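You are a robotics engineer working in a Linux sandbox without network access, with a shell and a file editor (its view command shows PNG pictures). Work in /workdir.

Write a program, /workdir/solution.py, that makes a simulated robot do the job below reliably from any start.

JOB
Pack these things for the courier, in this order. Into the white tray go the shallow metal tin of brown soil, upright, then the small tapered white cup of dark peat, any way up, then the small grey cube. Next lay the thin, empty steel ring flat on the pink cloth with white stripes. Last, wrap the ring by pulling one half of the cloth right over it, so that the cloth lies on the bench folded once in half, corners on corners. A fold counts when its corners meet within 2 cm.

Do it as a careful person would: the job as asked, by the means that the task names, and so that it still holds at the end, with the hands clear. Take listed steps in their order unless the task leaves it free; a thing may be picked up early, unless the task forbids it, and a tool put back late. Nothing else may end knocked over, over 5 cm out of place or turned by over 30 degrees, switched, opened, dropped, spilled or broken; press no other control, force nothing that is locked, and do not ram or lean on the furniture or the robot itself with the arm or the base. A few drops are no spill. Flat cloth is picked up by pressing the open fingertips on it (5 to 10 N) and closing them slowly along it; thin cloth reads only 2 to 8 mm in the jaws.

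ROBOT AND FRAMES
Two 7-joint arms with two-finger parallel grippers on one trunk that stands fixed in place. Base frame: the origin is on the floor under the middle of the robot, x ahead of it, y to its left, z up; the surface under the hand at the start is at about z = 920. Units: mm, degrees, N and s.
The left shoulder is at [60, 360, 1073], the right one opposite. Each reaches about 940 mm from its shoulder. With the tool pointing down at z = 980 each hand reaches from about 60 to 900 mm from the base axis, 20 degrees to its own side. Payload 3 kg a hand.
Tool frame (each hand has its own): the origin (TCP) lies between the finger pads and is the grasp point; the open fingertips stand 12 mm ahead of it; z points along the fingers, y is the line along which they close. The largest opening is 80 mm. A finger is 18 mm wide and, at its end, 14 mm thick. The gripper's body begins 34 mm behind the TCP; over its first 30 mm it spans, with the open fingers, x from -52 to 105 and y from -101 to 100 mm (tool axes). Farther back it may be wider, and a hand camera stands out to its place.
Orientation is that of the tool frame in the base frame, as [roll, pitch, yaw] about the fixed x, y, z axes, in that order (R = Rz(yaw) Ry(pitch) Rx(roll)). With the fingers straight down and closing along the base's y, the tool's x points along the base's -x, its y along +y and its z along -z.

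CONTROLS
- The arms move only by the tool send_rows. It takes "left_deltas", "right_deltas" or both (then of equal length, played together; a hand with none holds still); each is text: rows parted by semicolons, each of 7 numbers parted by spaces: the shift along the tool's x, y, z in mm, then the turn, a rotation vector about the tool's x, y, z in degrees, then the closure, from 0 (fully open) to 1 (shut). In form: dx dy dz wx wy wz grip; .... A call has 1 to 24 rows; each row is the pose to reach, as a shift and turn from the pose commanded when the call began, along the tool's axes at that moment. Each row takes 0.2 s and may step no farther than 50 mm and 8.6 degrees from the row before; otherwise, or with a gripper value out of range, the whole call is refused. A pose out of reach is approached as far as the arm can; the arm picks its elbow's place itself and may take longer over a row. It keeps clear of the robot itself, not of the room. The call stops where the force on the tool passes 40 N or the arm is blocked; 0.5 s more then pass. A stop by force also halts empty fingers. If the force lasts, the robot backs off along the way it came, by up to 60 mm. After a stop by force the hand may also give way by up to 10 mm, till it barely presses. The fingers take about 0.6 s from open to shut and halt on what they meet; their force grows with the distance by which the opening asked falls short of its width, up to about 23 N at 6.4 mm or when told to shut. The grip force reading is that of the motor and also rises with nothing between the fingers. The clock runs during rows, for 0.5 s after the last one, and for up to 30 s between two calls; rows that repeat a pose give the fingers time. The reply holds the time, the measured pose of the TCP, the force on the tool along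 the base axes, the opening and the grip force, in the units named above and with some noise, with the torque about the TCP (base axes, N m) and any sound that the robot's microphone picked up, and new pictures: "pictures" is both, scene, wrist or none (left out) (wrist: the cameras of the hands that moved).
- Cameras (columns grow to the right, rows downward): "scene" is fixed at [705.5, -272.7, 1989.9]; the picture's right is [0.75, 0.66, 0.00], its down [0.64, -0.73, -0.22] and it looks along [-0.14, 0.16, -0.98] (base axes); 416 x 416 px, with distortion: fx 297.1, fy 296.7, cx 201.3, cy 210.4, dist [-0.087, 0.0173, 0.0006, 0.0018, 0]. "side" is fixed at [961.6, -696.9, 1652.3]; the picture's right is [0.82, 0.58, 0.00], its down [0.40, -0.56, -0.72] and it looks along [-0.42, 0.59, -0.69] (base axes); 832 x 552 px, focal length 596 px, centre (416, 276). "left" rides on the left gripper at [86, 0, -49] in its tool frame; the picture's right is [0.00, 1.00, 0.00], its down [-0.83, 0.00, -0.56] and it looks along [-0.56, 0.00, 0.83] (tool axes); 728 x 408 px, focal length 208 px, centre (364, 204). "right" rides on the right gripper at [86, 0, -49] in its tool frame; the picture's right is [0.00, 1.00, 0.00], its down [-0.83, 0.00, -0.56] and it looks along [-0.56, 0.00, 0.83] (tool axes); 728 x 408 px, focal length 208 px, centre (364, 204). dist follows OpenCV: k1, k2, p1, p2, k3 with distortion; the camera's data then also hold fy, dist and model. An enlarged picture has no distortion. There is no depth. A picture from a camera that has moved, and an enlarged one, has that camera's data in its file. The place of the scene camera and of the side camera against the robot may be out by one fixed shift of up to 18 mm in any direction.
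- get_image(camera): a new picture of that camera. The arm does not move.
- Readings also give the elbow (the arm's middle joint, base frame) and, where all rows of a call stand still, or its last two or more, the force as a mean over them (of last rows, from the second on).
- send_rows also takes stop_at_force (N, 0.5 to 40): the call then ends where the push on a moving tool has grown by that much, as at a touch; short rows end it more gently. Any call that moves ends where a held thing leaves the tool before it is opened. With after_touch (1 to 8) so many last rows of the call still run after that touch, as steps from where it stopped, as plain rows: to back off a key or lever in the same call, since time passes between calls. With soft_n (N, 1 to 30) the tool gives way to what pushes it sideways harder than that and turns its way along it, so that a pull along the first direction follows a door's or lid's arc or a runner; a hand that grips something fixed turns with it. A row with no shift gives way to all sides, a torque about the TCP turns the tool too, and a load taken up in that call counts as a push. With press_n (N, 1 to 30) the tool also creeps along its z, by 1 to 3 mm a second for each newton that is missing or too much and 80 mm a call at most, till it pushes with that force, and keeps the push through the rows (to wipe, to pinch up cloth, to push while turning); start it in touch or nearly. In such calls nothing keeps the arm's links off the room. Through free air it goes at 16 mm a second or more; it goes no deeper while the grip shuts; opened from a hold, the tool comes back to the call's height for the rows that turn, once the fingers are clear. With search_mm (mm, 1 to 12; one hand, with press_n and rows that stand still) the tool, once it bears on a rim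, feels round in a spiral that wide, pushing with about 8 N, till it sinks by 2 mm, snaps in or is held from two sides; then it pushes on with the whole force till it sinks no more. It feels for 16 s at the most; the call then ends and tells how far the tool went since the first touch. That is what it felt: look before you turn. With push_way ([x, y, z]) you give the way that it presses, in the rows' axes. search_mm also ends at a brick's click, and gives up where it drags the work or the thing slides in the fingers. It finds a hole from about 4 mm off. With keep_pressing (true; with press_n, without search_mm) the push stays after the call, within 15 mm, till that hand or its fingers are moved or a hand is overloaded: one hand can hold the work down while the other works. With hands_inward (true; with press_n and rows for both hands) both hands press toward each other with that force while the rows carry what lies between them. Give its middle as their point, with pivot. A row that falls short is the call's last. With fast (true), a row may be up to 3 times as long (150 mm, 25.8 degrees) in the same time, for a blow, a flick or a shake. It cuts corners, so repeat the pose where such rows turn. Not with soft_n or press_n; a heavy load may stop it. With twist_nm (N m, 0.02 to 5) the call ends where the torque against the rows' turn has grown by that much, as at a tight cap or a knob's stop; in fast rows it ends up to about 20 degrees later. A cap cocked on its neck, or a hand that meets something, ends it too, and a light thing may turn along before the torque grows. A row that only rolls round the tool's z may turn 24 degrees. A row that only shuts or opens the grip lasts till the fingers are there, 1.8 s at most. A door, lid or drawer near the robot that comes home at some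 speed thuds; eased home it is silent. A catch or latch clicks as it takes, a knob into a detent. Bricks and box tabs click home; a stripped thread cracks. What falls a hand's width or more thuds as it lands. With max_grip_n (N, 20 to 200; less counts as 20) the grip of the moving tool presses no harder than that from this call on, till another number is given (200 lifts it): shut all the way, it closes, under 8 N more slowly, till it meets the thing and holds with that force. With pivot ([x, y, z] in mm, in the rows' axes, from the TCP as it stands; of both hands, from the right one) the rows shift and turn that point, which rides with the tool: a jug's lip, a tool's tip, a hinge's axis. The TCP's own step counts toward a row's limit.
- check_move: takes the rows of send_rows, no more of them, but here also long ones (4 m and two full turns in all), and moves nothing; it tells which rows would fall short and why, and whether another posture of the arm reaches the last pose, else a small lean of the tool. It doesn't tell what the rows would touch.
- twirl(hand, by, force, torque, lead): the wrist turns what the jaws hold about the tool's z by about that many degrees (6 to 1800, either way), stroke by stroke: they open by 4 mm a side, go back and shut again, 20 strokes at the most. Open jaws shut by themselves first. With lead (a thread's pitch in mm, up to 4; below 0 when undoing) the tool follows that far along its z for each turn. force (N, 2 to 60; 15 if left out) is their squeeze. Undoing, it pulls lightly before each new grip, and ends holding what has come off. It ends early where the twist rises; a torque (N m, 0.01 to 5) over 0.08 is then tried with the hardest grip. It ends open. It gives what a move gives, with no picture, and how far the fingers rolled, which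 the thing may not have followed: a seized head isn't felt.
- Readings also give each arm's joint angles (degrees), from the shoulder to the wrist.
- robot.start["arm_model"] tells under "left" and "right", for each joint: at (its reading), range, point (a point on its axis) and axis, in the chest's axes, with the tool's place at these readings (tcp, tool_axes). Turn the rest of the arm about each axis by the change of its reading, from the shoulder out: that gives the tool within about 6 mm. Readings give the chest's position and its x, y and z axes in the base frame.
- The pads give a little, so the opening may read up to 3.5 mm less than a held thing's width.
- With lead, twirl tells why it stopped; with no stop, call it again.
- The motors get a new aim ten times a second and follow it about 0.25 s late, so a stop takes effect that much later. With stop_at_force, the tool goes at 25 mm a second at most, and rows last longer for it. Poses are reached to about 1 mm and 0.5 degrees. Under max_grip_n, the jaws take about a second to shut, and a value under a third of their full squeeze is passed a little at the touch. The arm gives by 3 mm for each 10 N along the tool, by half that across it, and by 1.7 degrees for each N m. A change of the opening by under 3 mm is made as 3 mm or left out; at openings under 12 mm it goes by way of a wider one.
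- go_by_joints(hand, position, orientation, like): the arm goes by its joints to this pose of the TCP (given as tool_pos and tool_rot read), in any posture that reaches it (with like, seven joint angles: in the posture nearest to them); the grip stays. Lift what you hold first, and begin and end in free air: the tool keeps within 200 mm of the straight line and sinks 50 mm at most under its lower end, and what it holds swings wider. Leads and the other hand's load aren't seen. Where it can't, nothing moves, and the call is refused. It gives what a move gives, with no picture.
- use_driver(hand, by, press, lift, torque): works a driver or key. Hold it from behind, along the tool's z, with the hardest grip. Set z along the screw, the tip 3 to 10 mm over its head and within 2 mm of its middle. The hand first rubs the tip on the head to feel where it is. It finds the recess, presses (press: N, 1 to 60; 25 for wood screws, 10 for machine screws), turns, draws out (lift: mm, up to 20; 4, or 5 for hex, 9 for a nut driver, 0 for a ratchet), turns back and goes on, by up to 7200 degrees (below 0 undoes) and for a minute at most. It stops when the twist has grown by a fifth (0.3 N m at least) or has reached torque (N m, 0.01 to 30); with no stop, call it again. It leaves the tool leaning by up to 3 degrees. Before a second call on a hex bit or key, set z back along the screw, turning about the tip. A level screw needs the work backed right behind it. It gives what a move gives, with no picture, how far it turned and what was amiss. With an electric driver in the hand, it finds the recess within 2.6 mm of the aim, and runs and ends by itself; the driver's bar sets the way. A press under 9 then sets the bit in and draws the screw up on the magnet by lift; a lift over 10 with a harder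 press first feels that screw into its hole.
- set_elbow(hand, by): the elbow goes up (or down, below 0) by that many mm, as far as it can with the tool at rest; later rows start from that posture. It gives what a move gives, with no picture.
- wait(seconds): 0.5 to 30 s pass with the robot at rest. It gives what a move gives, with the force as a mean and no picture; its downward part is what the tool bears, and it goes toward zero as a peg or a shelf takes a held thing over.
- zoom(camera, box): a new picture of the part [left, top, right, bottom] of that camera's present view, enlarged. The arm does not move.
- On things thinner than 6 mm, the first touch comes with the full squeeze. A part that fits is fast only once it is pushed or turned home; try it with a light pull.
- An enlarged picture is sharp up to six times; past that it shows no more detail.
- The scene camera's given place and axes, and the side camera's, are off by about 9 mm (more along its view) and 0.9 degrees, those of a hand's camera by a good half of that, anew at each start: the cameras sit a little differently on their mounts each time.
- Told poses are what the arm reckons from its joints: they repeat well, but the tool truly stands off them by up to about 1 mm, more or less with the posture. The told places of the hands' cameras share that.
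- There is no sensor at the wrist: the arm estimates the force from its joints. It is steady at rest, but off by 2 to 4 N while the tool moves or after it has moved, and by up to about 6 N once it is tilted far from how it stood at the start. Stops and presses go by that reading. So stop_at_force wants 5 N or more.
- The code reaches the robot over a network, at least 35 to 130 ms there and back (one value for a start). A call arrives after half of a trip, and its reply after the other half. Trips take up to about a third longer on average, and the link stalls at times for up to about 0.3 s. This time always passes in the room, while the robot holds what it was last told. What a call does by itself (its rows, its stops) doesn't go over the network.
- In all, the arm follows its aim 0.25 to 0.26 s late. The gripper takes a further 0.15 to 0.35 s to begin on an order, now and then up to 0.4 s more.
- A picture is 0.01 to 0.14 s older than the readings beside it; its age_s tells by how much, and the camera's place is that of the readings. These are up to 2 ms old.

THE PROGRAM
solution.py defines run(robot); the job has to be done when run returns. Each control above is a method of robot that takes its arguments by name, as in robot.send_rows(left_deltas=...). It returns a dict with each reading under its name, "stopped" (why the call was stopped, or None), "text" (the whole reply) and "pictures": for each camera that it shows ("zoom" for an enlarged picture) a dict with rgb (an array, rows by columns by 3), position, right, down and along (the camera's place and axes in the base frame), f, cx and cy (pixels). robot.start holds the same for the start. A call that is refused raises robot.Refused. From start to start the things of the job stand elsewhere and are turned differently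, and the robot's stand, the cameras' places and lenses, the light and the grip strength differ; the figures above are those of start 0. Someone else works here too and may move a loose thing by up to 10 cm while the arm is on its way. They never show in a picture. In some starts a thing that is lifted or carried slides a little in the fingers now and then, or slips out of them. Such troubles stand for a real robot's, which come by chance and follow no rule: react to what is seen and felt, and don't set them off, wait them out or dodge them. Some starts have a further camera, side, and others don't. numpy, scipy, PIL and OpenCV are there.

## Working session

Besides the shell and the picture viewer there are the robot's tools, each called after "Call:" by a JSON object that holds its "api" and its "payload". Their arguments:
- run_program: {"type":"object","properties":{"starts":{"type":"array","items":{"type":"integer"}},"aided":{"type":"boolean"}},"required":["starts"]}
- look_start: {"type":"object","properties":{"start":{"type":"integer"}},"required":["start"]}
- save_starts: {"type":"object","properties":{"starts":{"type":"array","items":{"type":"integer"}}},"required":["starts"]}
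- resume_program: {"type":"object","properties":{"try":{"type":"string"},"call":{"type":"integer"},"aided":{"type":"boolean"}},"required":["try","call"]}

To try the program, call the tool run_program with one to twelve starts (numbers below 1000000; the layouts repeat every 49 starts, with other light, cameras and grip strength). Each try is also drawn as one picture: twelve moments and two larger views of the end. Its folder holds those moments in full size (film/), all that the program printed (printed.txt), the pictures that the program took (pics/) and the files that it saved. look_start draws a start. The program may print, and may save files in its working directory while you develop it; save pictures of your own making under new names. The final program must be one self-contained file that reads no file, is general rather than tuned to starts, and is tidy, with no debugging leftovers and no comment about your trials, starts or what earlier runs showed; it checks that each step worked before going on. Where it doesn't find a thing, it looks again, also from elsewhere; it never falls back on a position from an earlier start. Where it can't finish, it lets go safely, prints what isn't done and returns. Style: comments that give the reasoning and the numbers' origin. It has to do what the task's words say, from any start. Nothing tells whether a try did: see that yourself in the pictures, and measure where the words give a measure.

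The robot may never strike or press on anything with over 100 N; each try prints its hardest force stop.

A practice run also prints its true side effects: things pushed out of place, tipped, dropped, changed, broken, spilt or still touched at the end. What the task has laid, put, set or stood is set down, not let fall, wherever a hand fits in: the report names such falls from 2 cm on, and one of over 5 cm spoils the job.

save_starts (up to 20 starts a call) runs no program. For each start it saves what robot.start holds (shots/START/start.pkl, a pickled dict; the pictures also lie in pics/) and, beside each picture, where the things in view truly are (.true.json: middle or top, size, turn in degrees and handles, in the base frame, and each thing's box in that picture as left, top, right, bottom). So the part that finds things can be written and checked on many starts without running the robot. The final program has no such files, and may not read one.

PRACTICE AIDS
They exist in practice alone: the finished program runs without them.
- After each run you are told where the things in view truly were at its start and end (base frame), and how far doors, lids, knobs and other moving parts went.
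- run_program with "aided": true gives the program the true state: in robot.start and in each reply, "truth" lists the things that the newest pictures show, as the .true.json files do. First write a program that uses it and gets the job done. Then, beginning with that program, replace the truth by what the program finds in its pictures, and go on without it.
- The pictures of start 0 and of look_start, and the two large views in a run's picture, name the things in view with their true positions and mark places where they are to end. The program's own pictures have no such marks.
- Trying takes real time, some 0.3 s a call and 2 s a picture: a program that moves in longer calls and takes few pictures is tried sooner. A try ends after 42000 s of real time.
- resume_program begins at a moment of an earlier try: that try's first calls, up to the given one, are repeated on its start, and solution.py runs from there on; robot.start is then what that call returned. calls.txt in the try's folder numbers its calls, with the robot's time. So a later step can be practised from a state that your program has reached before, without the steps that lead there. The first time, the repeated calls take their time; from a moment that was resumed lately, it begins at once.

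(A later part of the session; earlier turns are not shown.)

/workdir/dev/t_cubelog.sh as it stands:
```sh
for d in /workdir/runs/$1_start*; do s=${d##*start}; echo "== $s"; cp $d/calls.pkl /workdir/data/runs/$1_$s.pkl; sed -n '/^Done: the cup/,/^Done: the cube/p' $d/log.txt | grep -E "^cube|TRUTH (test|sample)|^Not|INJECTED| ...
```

```bash
cd /workdir; ls; ls dev; bash dev/t_cubelog.sh 048 2>&1 | head -200
```

```text
data
dev
pics
runs
shots
solution.py
start0
view
__pycache__
a_base.py
b_see.py
build.py
c_arm.py
col.py
common.py
d_plan.py
e_job.py
ed.py
faults.json
final.py
fold1.py
fold_results_014.txt
fold_results_015.txt
fold_results_016.txt
fold_results_017.txt
fold_results_019.txt
frozen.txt
lib.py
p1.py
rail.py
rail2.py
rep.py
replay.py
sh.py
t_cast.py
t_cast0.py
t_cast2.py
t_cast3.py
t_cast4.py
t_cloth.py
t_cloth2.py
t_crop.py
t_crop2.py
t_cube.py
t_cubelog.sh
t_edge.py
t_edge2.py
t_end.py
t_end2.py
t_face.py
t_face2.py
t_face3.py
t_fc.py
t_fc2.py
t_fin.py
t_fin2.py
t_fk.py
t_gap.py
t_hid.py
t_lean.py
t_lie.py
t_ly3.py
t_ly4.py
t_ly5.py
t_ly6.py
t_ly7.py
t_mask.py
t_mis.py
t_miss.py
t_pinch.py
t_pk.py
t_plan.py
t_pore.py
t_pore2.py
t_pore3.py
t_pore4.py
t_pore5.py
t_pore6.py
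t_pore7.py
t_pore8.py
t_rail.py
t_rail2.py
t_rail3.py
t_re.py
t_see.py
t_shift.py
t_snap.py
t_stat.py
t_surv.py
t_tray.py
t_tray2.py
t_wheel.py
t_wheel2.py
t_wheel3.py
variants.json
wrap.py
x_drop.py
x_fault.py
x_fold.py
x_rel.py
== 49
width 49.80;Trying again: a move was cut short (out of reach).; cube [702. 192. 946.] yaw 166.0 tilt 0;width 49.80; cube [826.  42. 949.] yaw 136.0 tilt 0;
== 50
width 50.20; cube [600. 194. 949.] yaw -123.0 tilt 90;Trying again: injected drop.;cube top 0.02 sc0.51;width 51.60; cube [ 505. -118.  947.] yaw 36.0 tilt 90;cube top 0.04 sc0.59;s1.00;width 49.90; cube [ 508. -101.  946.] yaw -126.0 tilt 90;cube top 0.04 sc0.62;s0.31;s0.99;width 49.90; cube [ 506. -125.  946.] yaw -88.0 tilt 0;cube top 0.95 sc0.61;width 49.90; cube [616. 174. 949.] yaw -88.0 tilt 0;
== 55
width 50.10; cube [615. 204. 949.] yaw -87.0 tilt 90;Trying again: injected drop.;cube top 0.69 sc0.55;width 51.00; cube [ 508. -118.  947.] yaw -89.0 tilt 90;cube top 0.67 sc0.51;s0.98;width 50.10; cube [ 506. -118.  946.] yaw -89.0 tilt 0;cube top 0.96 sc0.54;width 50.10; cube [589. 228. 949.] yaw -89.0 tilt 0;
== 56
 cube [417. 285. 945.] yaw -73.0 tilt 0;width 51.20; cube [524. 149. 949.] yaw -133.0 tilt 90;Trying again: injected drop.;cube top 0.53 sc0.52;width 50.80; cube [ 507. -120.  946.] yaw -38.0 tilt 90;cube top 0.53 sc0.52;s0.34;s0.42;s0.55;s0.60;width 50.00; cube [ 507. -113.  946.] yaw -91.0 tilt 0;cube top 0.99 sc0.58;width 50.00; cube [580. 248. 949.] yaw -121.0 tilt 0;
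== 63
width 50.20; cube [768. 259. 945.] yaw -74.0 tilt 90;Trying again: injected drop.;cube top 0.31 sc0.63;width 50.00; cube [558. -69. 947.] yaw -73.0 tilt 90;cube top 0.31 sc0.58;s0.47;s0.50;s0.70;s0.01;width 50.00; cube [561. -68. 946.] yaw -74.0 tilt 0;cube top 0.98 sc0.59;width 50.00; cube [634. 271. 949.] yaw -89.0 tilt 0;
== 70
width 50.50; cube [552. 108. 949.] yaw -26.0 tilt 90;Trying again: injected drop.;cube top 0.70 sc0.49;width 50.20; cube [ 558. -218.  947.] yaw -57.0 tilt 90;cube top 0.68 sc0.53;s0.98;width 50.20; cube [ 555. -221.  946.] yaw -44.0 tilt 0;cube top 0.96 sc0.56;width 50.20; cube [543. 117. 949.] yaw -13.0 tilt 0;
== 76
width 49.90; cube [742.  87. 945.] yaw 100.0 tilt 90;Trying again: injected drop.;cube top 0.41 sc0.57;width 49.90; cube [ 557. -220.  947.] yaw 100.0 tilt 90;cube top 0.50 sc0.53;s0.39;s0.01;s0.90;width 50.20; cube [ 559. -219.  946.] yaw 103.0 tilt 0;cube top 1.00 sc0.56;width 49.90; cube [602. 111. 949.] yaw 178.0 tilt 0;
== 83
width 50.00; cube [546. 285. 947.] yaw -171.0 tilt 90;Trying again: injected drop.;cube top 0.52 sc0.65;width 49.70; cube [ 507. -120.  947.] yaw -171.0 tilt 90;cube top 0.40 sc0.53;s0.51;s0.45;s0.32;s0.79;width 50.00; cube [ 507. -115.  946.] yaw -164.0 tilt 0;cube top 0.93 sc0.58;width 50.00; cube [543. 197. 949.] yaw -89.0 tilt 0;
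== 84
width 49.90;Trying again: injected drop.;Not done: the cube into the tray; the ring onto the cloth; the fold ov;
== 87
width 50.10;Trying again: a move was cut short (out of reach).; cube [668. 279. 946.] yaw 4.0 tilt 0;width 50.10; cube [804.  87. 949.] yaw -146.0 tilt 0;
```

```bash
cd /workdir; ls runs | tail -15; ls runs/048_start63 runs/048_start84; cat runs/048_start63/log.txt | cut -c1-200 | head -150
```

```text
047_start56
047_start58
047_start60
047_start61
047_start65
048_start49
048_start50
048_start55
048_start56
048_start63
048_start70
048_start76
048_start83
048_start84
048_start87
runs/048_start63:
calls.pkl
calls.txt
film
film.png
log.txt
pics
printed.txt
sol.txt
solution.py

runs/048_start84:
calls.pkl
calls.txt
film
film.png
log.txt
pics
printed.txt
sol.txt
solution.py
VARIANT 1
      TRUTH wet soil tin [454. 220. 934.] yaw -78.0 tilt 0
      TRUTH sample tray [615. 222. 935.] yaw 85.0 tilt 0
      TRUTH peat crucible [379. 135. 940.] yaw -58.0 tilt 0
      TRUTH test mortar cube [472. 340. 945.] yaw -90.0 tilt 0
      TRUTH specimen ring [820. -98. 930.] yaw 96.0 tilt 0
      TRUTH dish cloth [ 405.   88.  921.  403. -215.  921.  707. -223.  921.  709.   79.  921.]
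FAULT ['drop', 'cube', 3, 'full']
    #2 t3.9 rows 13 l [ 550.8  105.6 1259.9] F[0. 1. 0.] w80.1 g0 r [ 569.2 -379.1 1260.2] F[-3.  1. -0.] w80.1 g0 
    #6 t7.2 rows 12 l [ 437.7  410.4 1269.5] F[-0. -0. -0.] w80.1 g0 r [ 557.7 -159.7 1260.7] F[-3.  1.  1.] w80.1 g0 
calibrated 0.90 [ -0.1  -3.   -7.    0.1   0.6   0.2   1.    0.2   2.    0.2   0.2   0.1 -18.1  -1.6   0.3   0.6   0.7  -0.3   0.    0.1  -0.2  -0.1   0.2  -0.2   0.2   0.1  -0.2]
corners [ 408.6   85.4  404.1 -214.9  707.6 -224.3  711.6   76.8]
Rail(xy=array([420.7, 507.4]), yaw=np.float64(0.00768236185542925))
  found tray [617.5 219. ] 85.22 0.60
  found tin [456.1 218.3] 0.00 0.68
  found cube [473.  338.8] 0.00 0.74
  found ring [ 820.1 -100.6] 0.00 0.69
  found cup [377.4 134.3] 0.00 0.69
Done: finding the things.
approach tin left [456.1 218.3 939.   40.    0.   76. ] [583.  209.8 943.   -5.    0.   70. ]
    #10 check every row is in reach
    #11 t19.4 rows 12 l [454.6 217.3 993.4] F[-1.  0.  0.] w76.0 g0 r [ 329.5 -480.5 1219.1] F[-1.  1. -0.] w80.1 g0 
    #12 check every row is in reach
  update tray [616.7 220.4] 85.22 0.50 [-0.9  1.4]
  update tin [455.3 219. ] 0.00 0.83 [-0.7  0.7]
  update cube [527.3 226.8] 85.57 0.27 [  54.4 -112. ]
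  update cup [379.3 135.3] 0.00 0.75 [1.9 1. ]
    #15 t24.2 rows 12 l [455.9 219.5 939.1] F[ 0. -0.  0.] w76.0 g0 
    #16 t25.8 rows 1 l [455.9 219.6 939. ] F[ 0. -0.  0.] w59.8 g33 
width 59.80
    #17 t27.5 rows 6 l [455.2 218.4 983.7] F[ 0.  1. -1.] w59.8 g33 
      TRUTH wet soil tin [454. 218. 979.] yaw -77.0 tilt 0
put [582.2 211.2 943.   -5.    0.   70. ]
    #18 check every row is in reach
    #19 t30.7 rows 10 l [582.6 211.9 984.3] F[-0.  0. -2.] w59.8 g33 
      TRUTH wet soil tin [581. 212. 980.] yaw -123.0 tilt 0
  update tray [616.  221.5] 85.22 0.66 [-0.7  1.1]
  update cube [548.6 247.4] 85.57 0.36 [ 75.6 -91.4]
  update cup [379.5 135.1] 0.00 0.78 [ 0.2 -0.2]
    #22 t34.9 rows 10 l [581.9 210.7 942.9] F[ 1. -1.  1.] w59.8 g33 
      TRUTH wet soil tin [581. 211. 938.] yaw -123.0 tilt 0
short 0.90
    #23 t36.2 rows 1 l [581.8 210.5 942. ] F[ 0. -0. -0.] w69.9 g0 
    #24 t38.0 rows 6 l [ 581.4  211.  1003.3] F[1. 0. 0.] w69.9 g0 
  update tray [616.2 221.5] 85.22 0.64 [0.2 0. ]
  update tin [582.  209.6] 0.00 0.71 [-0.4 -1.7]
  update cube [550.7 252.3] -3.89 0.32 [ 77.8 -86.6]
  update cup [379.3 135.1] 0.00 0.78 [-0.1  0.1]
Done: the tin into the tray.
approach cup left [379.3 135.1 951.  -40.    0.   62. ] [646.6 193.5 955.  -10.    0.   56. ]
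    #27 check every row is in reach
    #28 t43.3 rows 8 l [ 379.7  134.9 1005.1] F[-1.  1. -1.] w61.9 g0 
    #29 check every row is in reach
  update tray [619.6 221.3] 86.30 0.43 [ 3.5 -0.1]
    still there
  update tin [581.6 209.4] 0.00 0.67 [-0.5 -0.2]
  update cube [473.2 337.8] 1.30 0.72 [ 0.2 -1.1]
  update cup [381.2 134.2] 0.00 0.76 [ 1.9 -0.9]
    #32 t48.6 rows 12 l [381.4 133.8 951.5] F[-1.  0.  0.] w61.9 g0 
    #33 t50.1 rows 1 l [381.4 134.3 951.5] F[-0. -0.  0.] w44.7 g33 
width 44.70
    #34 t51.9 rows 6 l [381.  133.8 996.1] F[-0.  0. -2.] w44.7 g33 
      TRUTH peat crucible [379. 136. 985.] yaw -59.0 tilt 0
put [646.6 193.5 955.  -10.    0.   56. ]
    #35 check every row is in reach
    #36 t56.8 rows 18 l [646.8 193.8 995.7] F[-1. -0. -1.] w44.7 g33 
      TRUTH peat crucible [644. 194. 984.] yaw -28.0 tilt 0
  update tray [617.1 221.3] 84.68 0.42 [ 0.9 -0.2]
    still there
  update tin [581.2 209.8] 0.00 0.77 [-0.4  0.3]
  update cube [578.9 271.8] 85.57 0.26 [105.6 -66. ]
    #39 t61.6 rows 10 l [646.5 193.6 955.4] F[-0.  0.  2.] w44.7 g33 
      TRUTH peat crucible [644. 194. 944.] yaw -28.0 tilt 0
short 1.40
    #40 t63.0 rows 1 l [646.4 193.6 955.4] F[ 0. -0. -0.] w55.8 g0 
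    #41 t64.6 rows 5 l [ 646.7  193.2 1013.6] F[-1. -0. -1.] w55.8 g0 
  update tray [617.1 221.3] 85.22 0.50 [ 0.9 -0.2]
  update tin [581.4 209.9] 0.00 0.73 [-0.7  0.3]
  update cube [575.9 251.2] -5.19 0.30 [102.7 -86.6]
  update cup [645.9 193. ] 0.00 0.82 [-1.7 -0.3]
Done: the cup into the tray.
approach cube left [473.2 337.8 955.  -88.7  10.   66. ] [633.9 268.9 959.  -88.7  10.   60. ]
    #44 check every row is in reach
    #45 t71.5 rows 12 l [ 473.4  338.6 1015.1] F[-0.  0.  0.] w66.5 g0 
    #46 check every row is in reach
  update tray [616.4 220.7] 85.76 0.66 [-0.7 -0.5]
  update tin [581.1 209.5] 0.00 0.71 [0.3 0.4]
  update cube [472.2 339.4] 90.75 0.77 [-1.   1.6]
    #50 t76.9 rows 14 l [472.5 339.3 955.1] F[-0.  0. -1.] w66.5 g0 
    #51 t78.6 rows 1 l [472.4 339.3 954.9] F[ 0.  1. -1.] w50.2 g33 
width 50.20
    #52 t80.3 rows 6 l [ 472.3  339.3 1000.1] F[-0.  0. -3.] w50.2 g33 
      TRUTH test mortar cube [473. 340. 990.] yaw -90.0 tilt 0
    #53 t83.5 rows 12 l [706.7 257.3 999.1] F[-0.  2. -3.] w50.2 g33 
      TRUTH test mortar cube [707. 258. 989.] yaw -90.0 tilt 0
    #54 t84.8 rows 1 l [707.2 257.  999.9] F[ 0.  1. -0.] w80.1 g0 
      TRUTH test mortar cube [716. 255. 972.] yaw -89.0 tilt 16
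      TRUTH test mortar cube [716. 249. 972.] yaw -89.0 tilt 16
    #56 t87.0 rows 3 l [ 706.5  257.4 1025.2] F[-1.  1. -0.] w80.1 g0 
      TRUTH test mortar cube [768. 259. 945.] yaw -74.0 tilt 90
      TRUTH rubber bung [792. 312. 934.] yaw -77.0 tilt 0
    #57 t88.3 rows 1 l [ 706.6  257.4 1025.1] F[-1.  1. -0.] w0.0 g23 
Trying again: injected drop.
    #58 t89.0 rows 1 l [ 706.6  257.4 1025.1] F[-1.  1. -0.] w0.0 g23 
    #59 t90.3 rows 1 l [ 706.3  257.2 1024.6] F[-1.  1. -1.] w66.1 g0 
    #60 t91.1 rows 1 l [ 706.5  257.4 1025.7] F[-0.  0. -0.] w66.1 g0 
    #61 check every row is in reach
    #62 t94.6 rows 14 l [ 652.   265.8 1149.5] F[1. 0. 0.] w78.0 g0 
  update tray [617.1 220.1] 85.22 0.66 [ 0.7 -0.6]
  update tin [581.3 209.4] 0.00 0.68 [-0.4  0.1]
  update cup [645.2 193.3] 0.00 0.71 [-0.6  1.4]
  search cube False 0 [768.6 257.9] 16.85 0.72
approach cube left [770.  253.1 955.  -73.1   0.   66. ] [ 632.8  262.9  959.  -103.1    0.    60. ]
    #65 check every row is in reach
    #66 t101.0 rows 12 l [ 769.8  252.8 1014.4] F[-1.  1. -0.] w66.1 g0 
    #67 check every row is in reach
  update tray [616.8 221.9] 85.76 0.56 [-0.2  1.8]
  update tin [580.8 209.5] 0.00 0.72 [-0.4 -1.3]
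  update cube [767.7 258.3] 16.85 0.63 [-0.9  0.4]
  update cup [644.5 193.4] 0.00 0.69 [-0.8 -1.9]
cube top 0.31 [767.7 258.3] 16.85 0.63
The cube lies on another face than it did.
    #71 t106.4 rows 13 l [769.3 253.2 954.9] F[ 0. -0. -0.] w66.1 g0 
    #72 t108.3 rows 1 l [769.2 253.  955. ] F[ 1.  1. -1.] w50.0 g33 
width 50.00
    #73 t110.1 rows 6 l [ 768.9  254.1 1000.3] F[-0.  1. -3.] w50.0 g33 
      TRUTH test mortar cube [768. 260. 990.] yaw -73.0 tilt 90
    #74 t110.8 rows 1 l [ 769.   254.1 1001.5] F[-0.  1. -3.] w50.0 g33 
    #75 check every row is in reach
    #76 t115.5 rows 19 l [ 559.5  -74.6 1000.6] F[-1.  1. -3.] w50.0 g33 
      TRUTH test mortar cube [558. -69. 990.] yaw -73.0 tilt 90
    #77 t118.1 rows 10 l [560.  -74.2 957.1] F[-1.  0. -3.] w50.0 g33 
      TRUTH test mortar cube [558. -69. 947.] yaw -73.0 tilt 90
    #78 t119.4 rows 1 l [560.  -74.3 957. ] F[-1.  0.  1.] w60.0 g0 
    #79 t121.2 rows 6 l [ 559.8  -73.9 1024.8] F[-1.  1. -1.] w60.0 g0 
    #80 check every row is in reach
    #81 t125.3 rows 17 l [ 330.2  479.1 1222. ] F[-1. -0. -0.] w79.6 g0 r [ 560.1  -74.  1150.1] F[-1.  0.  2.] w80.1 g0 
  search cube False 0 [558.4 -69.8] 15.56 0.55
approach cube left [558.4 -69.8 955.  -74.4   0.   66. ] [633.2 269.7 959.  -89.4   0.   60. ]
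    #84 check every row is in reach
    #85 t134.0 rows 17 l [ 556.9  -69.3 1012.8] F[-0.  1. -0.] w67.5 g0 r [ 331.5 -480.9 1221.2] F[-2.  1.  0.] w80.1 g0 
    #86 check every row is in reach
  update cube [558.7 -69.5] 16.85 0.58 [0.4 0.3]
cube top 0.31 [558.7 -69.5] 16.85 0.58
    #90 check every row is in reach
    #91 t139.3 rows 17 l [ 329.9  479.3 1221.2] F[ 0. -1.  1.] w79.6 g0 r [ 558.2  -69.7 1014.5] F[-3.  0.  0.] w80.1 g0 
cube side 16.85 0.47
    #93 check every row is in reach
    #94 t143.0 rows 14 r [ 558.9  -69.3 1014.9] F[-1.  0.  1.] w80.1 g0 
cube side 106.85 0.50
```

```bash
cd /workdir; cat runs/048_start84/log.txt | cut -c1-200 | tail -60; cat runs/048_start84/printed.txt | tail
```

```text
    #61 check every row is in reach
    #62 t90.6 rows 6 l [ 641.3  212.6 1150.7] F[1. 1. 3.] w79.4 g0 
  update tray [731.  110.3] 37.22 0.69 [ 0.4 -1.3]
  update tin [742.1  76.1] 0.00 0.71 [-0.6  1. ]
  update cup [690.5 122.6] 0.00 0.75 [-0.4  1.3]
  search cube False 0 [713.4  20.6] 37.60 0.33
    #65 check every row is in reach
    #66 t94.4 rows 8 l [ 642.5  212.7 1150.1] F[ 1. -1.  2.] w79.4 g0 
  update tray [731.1 110.3] 37.22 0.70 [0.1 0.1]
  update tin [742.1  76.2] 0.00 0.69 [0. 0.]
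  update cup [690.6 122.4] 0.00 0.73 [-0.  -0.4]
  search cube False 0 [713.4  20.6] 37.60 0.30
    #69 check every row is in reach
    #70 t98.3 rows 8 l [ 449.7  300.3 1149.2] F[2. 0. 3.] w79.4 g0 
  search cube False 0 [641.9 114. ] 35.00 0.23
    #73 check every row is in reach
    #74 t101.6 rows 10 l [ 449.7    0.1 1152. ] F[1. 1. 3.] w79.4 g0 
  update tray [730.5 111.2] 37.76 0.46 [-0.5  0.9]
    still there
  search cube False 0 [642.  113.9] 35.00 0.24
    #77 check every row is in reach
    #78 t108.5 rows 14 l [ 329.4  480.3 1219.2] F[2. 0. 1.] w79.4 g0 r [ 450.3 -299.6 1149.7] F[-1. -2.  0.] w79.9 g0 
  search cube False 0 [ 421.9 -273.3] 46.67 0.20
    #81 check every row is in reach
    #82 t112.2 rows 11 l [ 657.9  307.1 1149.2] F[2. 1. 3.] w79.4 g0 r [ 329.2 -479.9 1220.2] F[-2.  0. -0.] w79.9 g0 
  update tray [731.  111.3] 37.22 0.65 [-0.1  1. ]
  update tin [742.3  76.2] 0.00 0.68 [ 0.3 -1. ]
  update cup [690.5 122.8] 0.00 0.75 [-0.  -0.5]
  search cube False 0 [737.9 177.5] 70.01 0.31
    #85 check every row is in reach
    #86 t117.1 rows 12 l [ 591.7   82.7 1149.1] F[ 0. -1.  2.] w79.4 g0 
  update tray [730.9 110. ] 37.76 0.65 [-0.1 -1.3]
  update tin [742.2  76.2] 0.00 0.68 [-0.4  1.2]
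  update cup [690.8 122.8] 0.00 0.64 [0.5 1.6]
  search cube False 0 [737.8 177.6] 70.01 0.32
    #89 check every row is in reach
    #90 t122.5 rows 14 l [ 331.7  480.5 1221. ] F[ 1. -1.  2.] w79.4 g0 r [ 658.  -307.7 1150.1] F[ 1. -0. -1.] w79.9 g0 
  update ring [ 711.4 -245.5] 0.00 0.72 [ 0.6 -2.8]
  search cube False 0 [ 774.4 -387.7] 51.86 0.18
Traceback (most recent call last):
  File "sol", line 1755, in bring
  File "/workdir/dev/x_fault.py", line 17, in bad_put
    raise Trouble('injected drop')
Trouble: injected drop

During handling of the above exception, another exception occurred:

Traceback (most recent call last):
  File "sol", line 1973, in run
  File "sol", line 1967, in <lambda>
  File "/workdir/dev/x_fault.py", line 29, in <lambda>
    order=['tin','cup','cube']; Job.pack=lambda j,k: pack(j,k) if order.index(k.name)<=order.index(fault[1]) else None
                                                     ~~~~^^^^^
  File "sol", line 1778, in pack
  File "sol", line 1762, in bring
  File "sol", line 1522, in search
Trouble: the cube is not to be seen

Not done: the cube into the tray; the ring onto the cloth; the fold over the ring; the last look at the tray. Reason: the cube is not to be seen.
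wall 473.69 cpu 35.72
ok Done: finding the things.
 Done: the tin into the tray.
 Done: the cup into the tray.
 Trying again: injected drop.
 Not done: the cube into the tray; the ring onto the cloth; the fold over the ring; the last look at the tray. Reason: the cube is not to be seen.
```

```bash
cd /workdir; grep -n "TRUTH\|^    #5[0-9]" runs/048_start84/log.txt | tail -22 | cut -c1-200; ls runs/048_start84/pics | tail -50 | tr '\n' ' '; ls runs/048_start84/film
```

```text
4:      TRUTH peat crucible [561. 177. 940.] yaw 179.0 tilt 0
5:      TRUTH test mortar cube [724. 321. 945.] yaw 85.0 tilt 0
6:      TRUTH specimen ring [ 713. -243.  930.] yaw -10.0 tilt 0
7:      TRUTH dish cloth [ 525.  164.  921.  310.  -48.  921.  519. -269.  921.  734.  -57.  921.]
32:      TRUTH wet soil tin [623. 248. 980.] yaw 125.0 tilt 1
36:      TRUTH wet soil tin [742.  77. 979.] yaw 65.0 tilt 1
41:      TRUTH wet soil tin [742.  77. 938.] yaw 65.0 tilt 1
61:      TRUTH peat crucible [560. 177. 985.] yaw 180.0 tilt 1
65:      TRUTH peat crucible [690. 122. 985.] yaw 165.0 tilt 1
70:      TRUTH peat crucible [690. 123. 944.] yaw 165.0 tilt 1
86:    #50 t75.0 rows 14 l [718.6 319.9 955.6] F[0. 0. 2.] w66.2 g0 
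87:    #51 t76.7 rows 1 l [718.5 320.3 955.5] F[ 0. -0.  2.] w49.9 g38 
89:    #52 t78.5 rows 6 l [718.  320.8 999.6] F[ 1.  0. -1.] w49.9 g38 
90:      TRUTH test mortar cube [724. 320. 989.] yaw 86.0 tilt 1
91:    #53 t80.8 rows 8 l [718.8 192.5 999.4] F[-0.  1. -1.] w49.9 g38 
92:      TRUTH test mortar cube [725. 192. 989.] yaw 86.0 tilt 0
93:    #54 t82.1 rows 1 l [ 719.2  192.7 1000.3] F[1. 1. 2.] w79.9 g0 
94:      TRUTH test mortar cube [731. 186. 964.] yaw 66.0 tilt 35
95:    #56 t84.5 rows 3 l [ 719.   192.9 1024.6] F[1. 1. 1.] w79.9 g0 
96:    #57 t85.8 rows 1 l [ 719.   192.9 1024.5] F[1. 1. 0.] w0.0 g26 
98:    #58 t86.6 rows 1 l [ 719.   192.9 1024.5] F[1. 1. 1.] w0.0 g26 
99:    #59 t87.9 rows 1 l [ 719.   192.9 1024.6] F[1. 2. 2.] w65.5 g0 
036_left.json 036_left.png 037_zoom.json 037_zoom.png 045_left.json 045_left.png 046_zoom.json 046_zoom.png 051_left.json 051_left.png 052_zoom.json 052_zoom.png 057_left.json 057_left.png 058_zoom.json 058_zoom.png 059_left.json 059_left.png 076_left.json 076_left.png 077_zoom.json 077_zoom.png 081_left.json 081_left.png 082_zoom.json 082_zoom.png 086_left.json 086_left.png 087_zoom.json 087_zoom.png 090_left.json 090_left.png 091_zoom.json 091_zoom.png 095_right.json 095_right.png 096_zoom.json 096_zoom.png 100_left.json 100_left.png 101_zoom.json 101_zoom.png 104_left.json 104_left.png 105_zoom.json 105_zoom.png 109_right.json 109_right.png 110_zoom.json 110_zoom.png 00_0s.png
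01_17s.png
02_25s.png
03_37s.png
04_50s.png
05_62s.png
06_69s.png
07_81s.png
08_92s.png
09_105s.png
10_112s.png
11_123s.png
```

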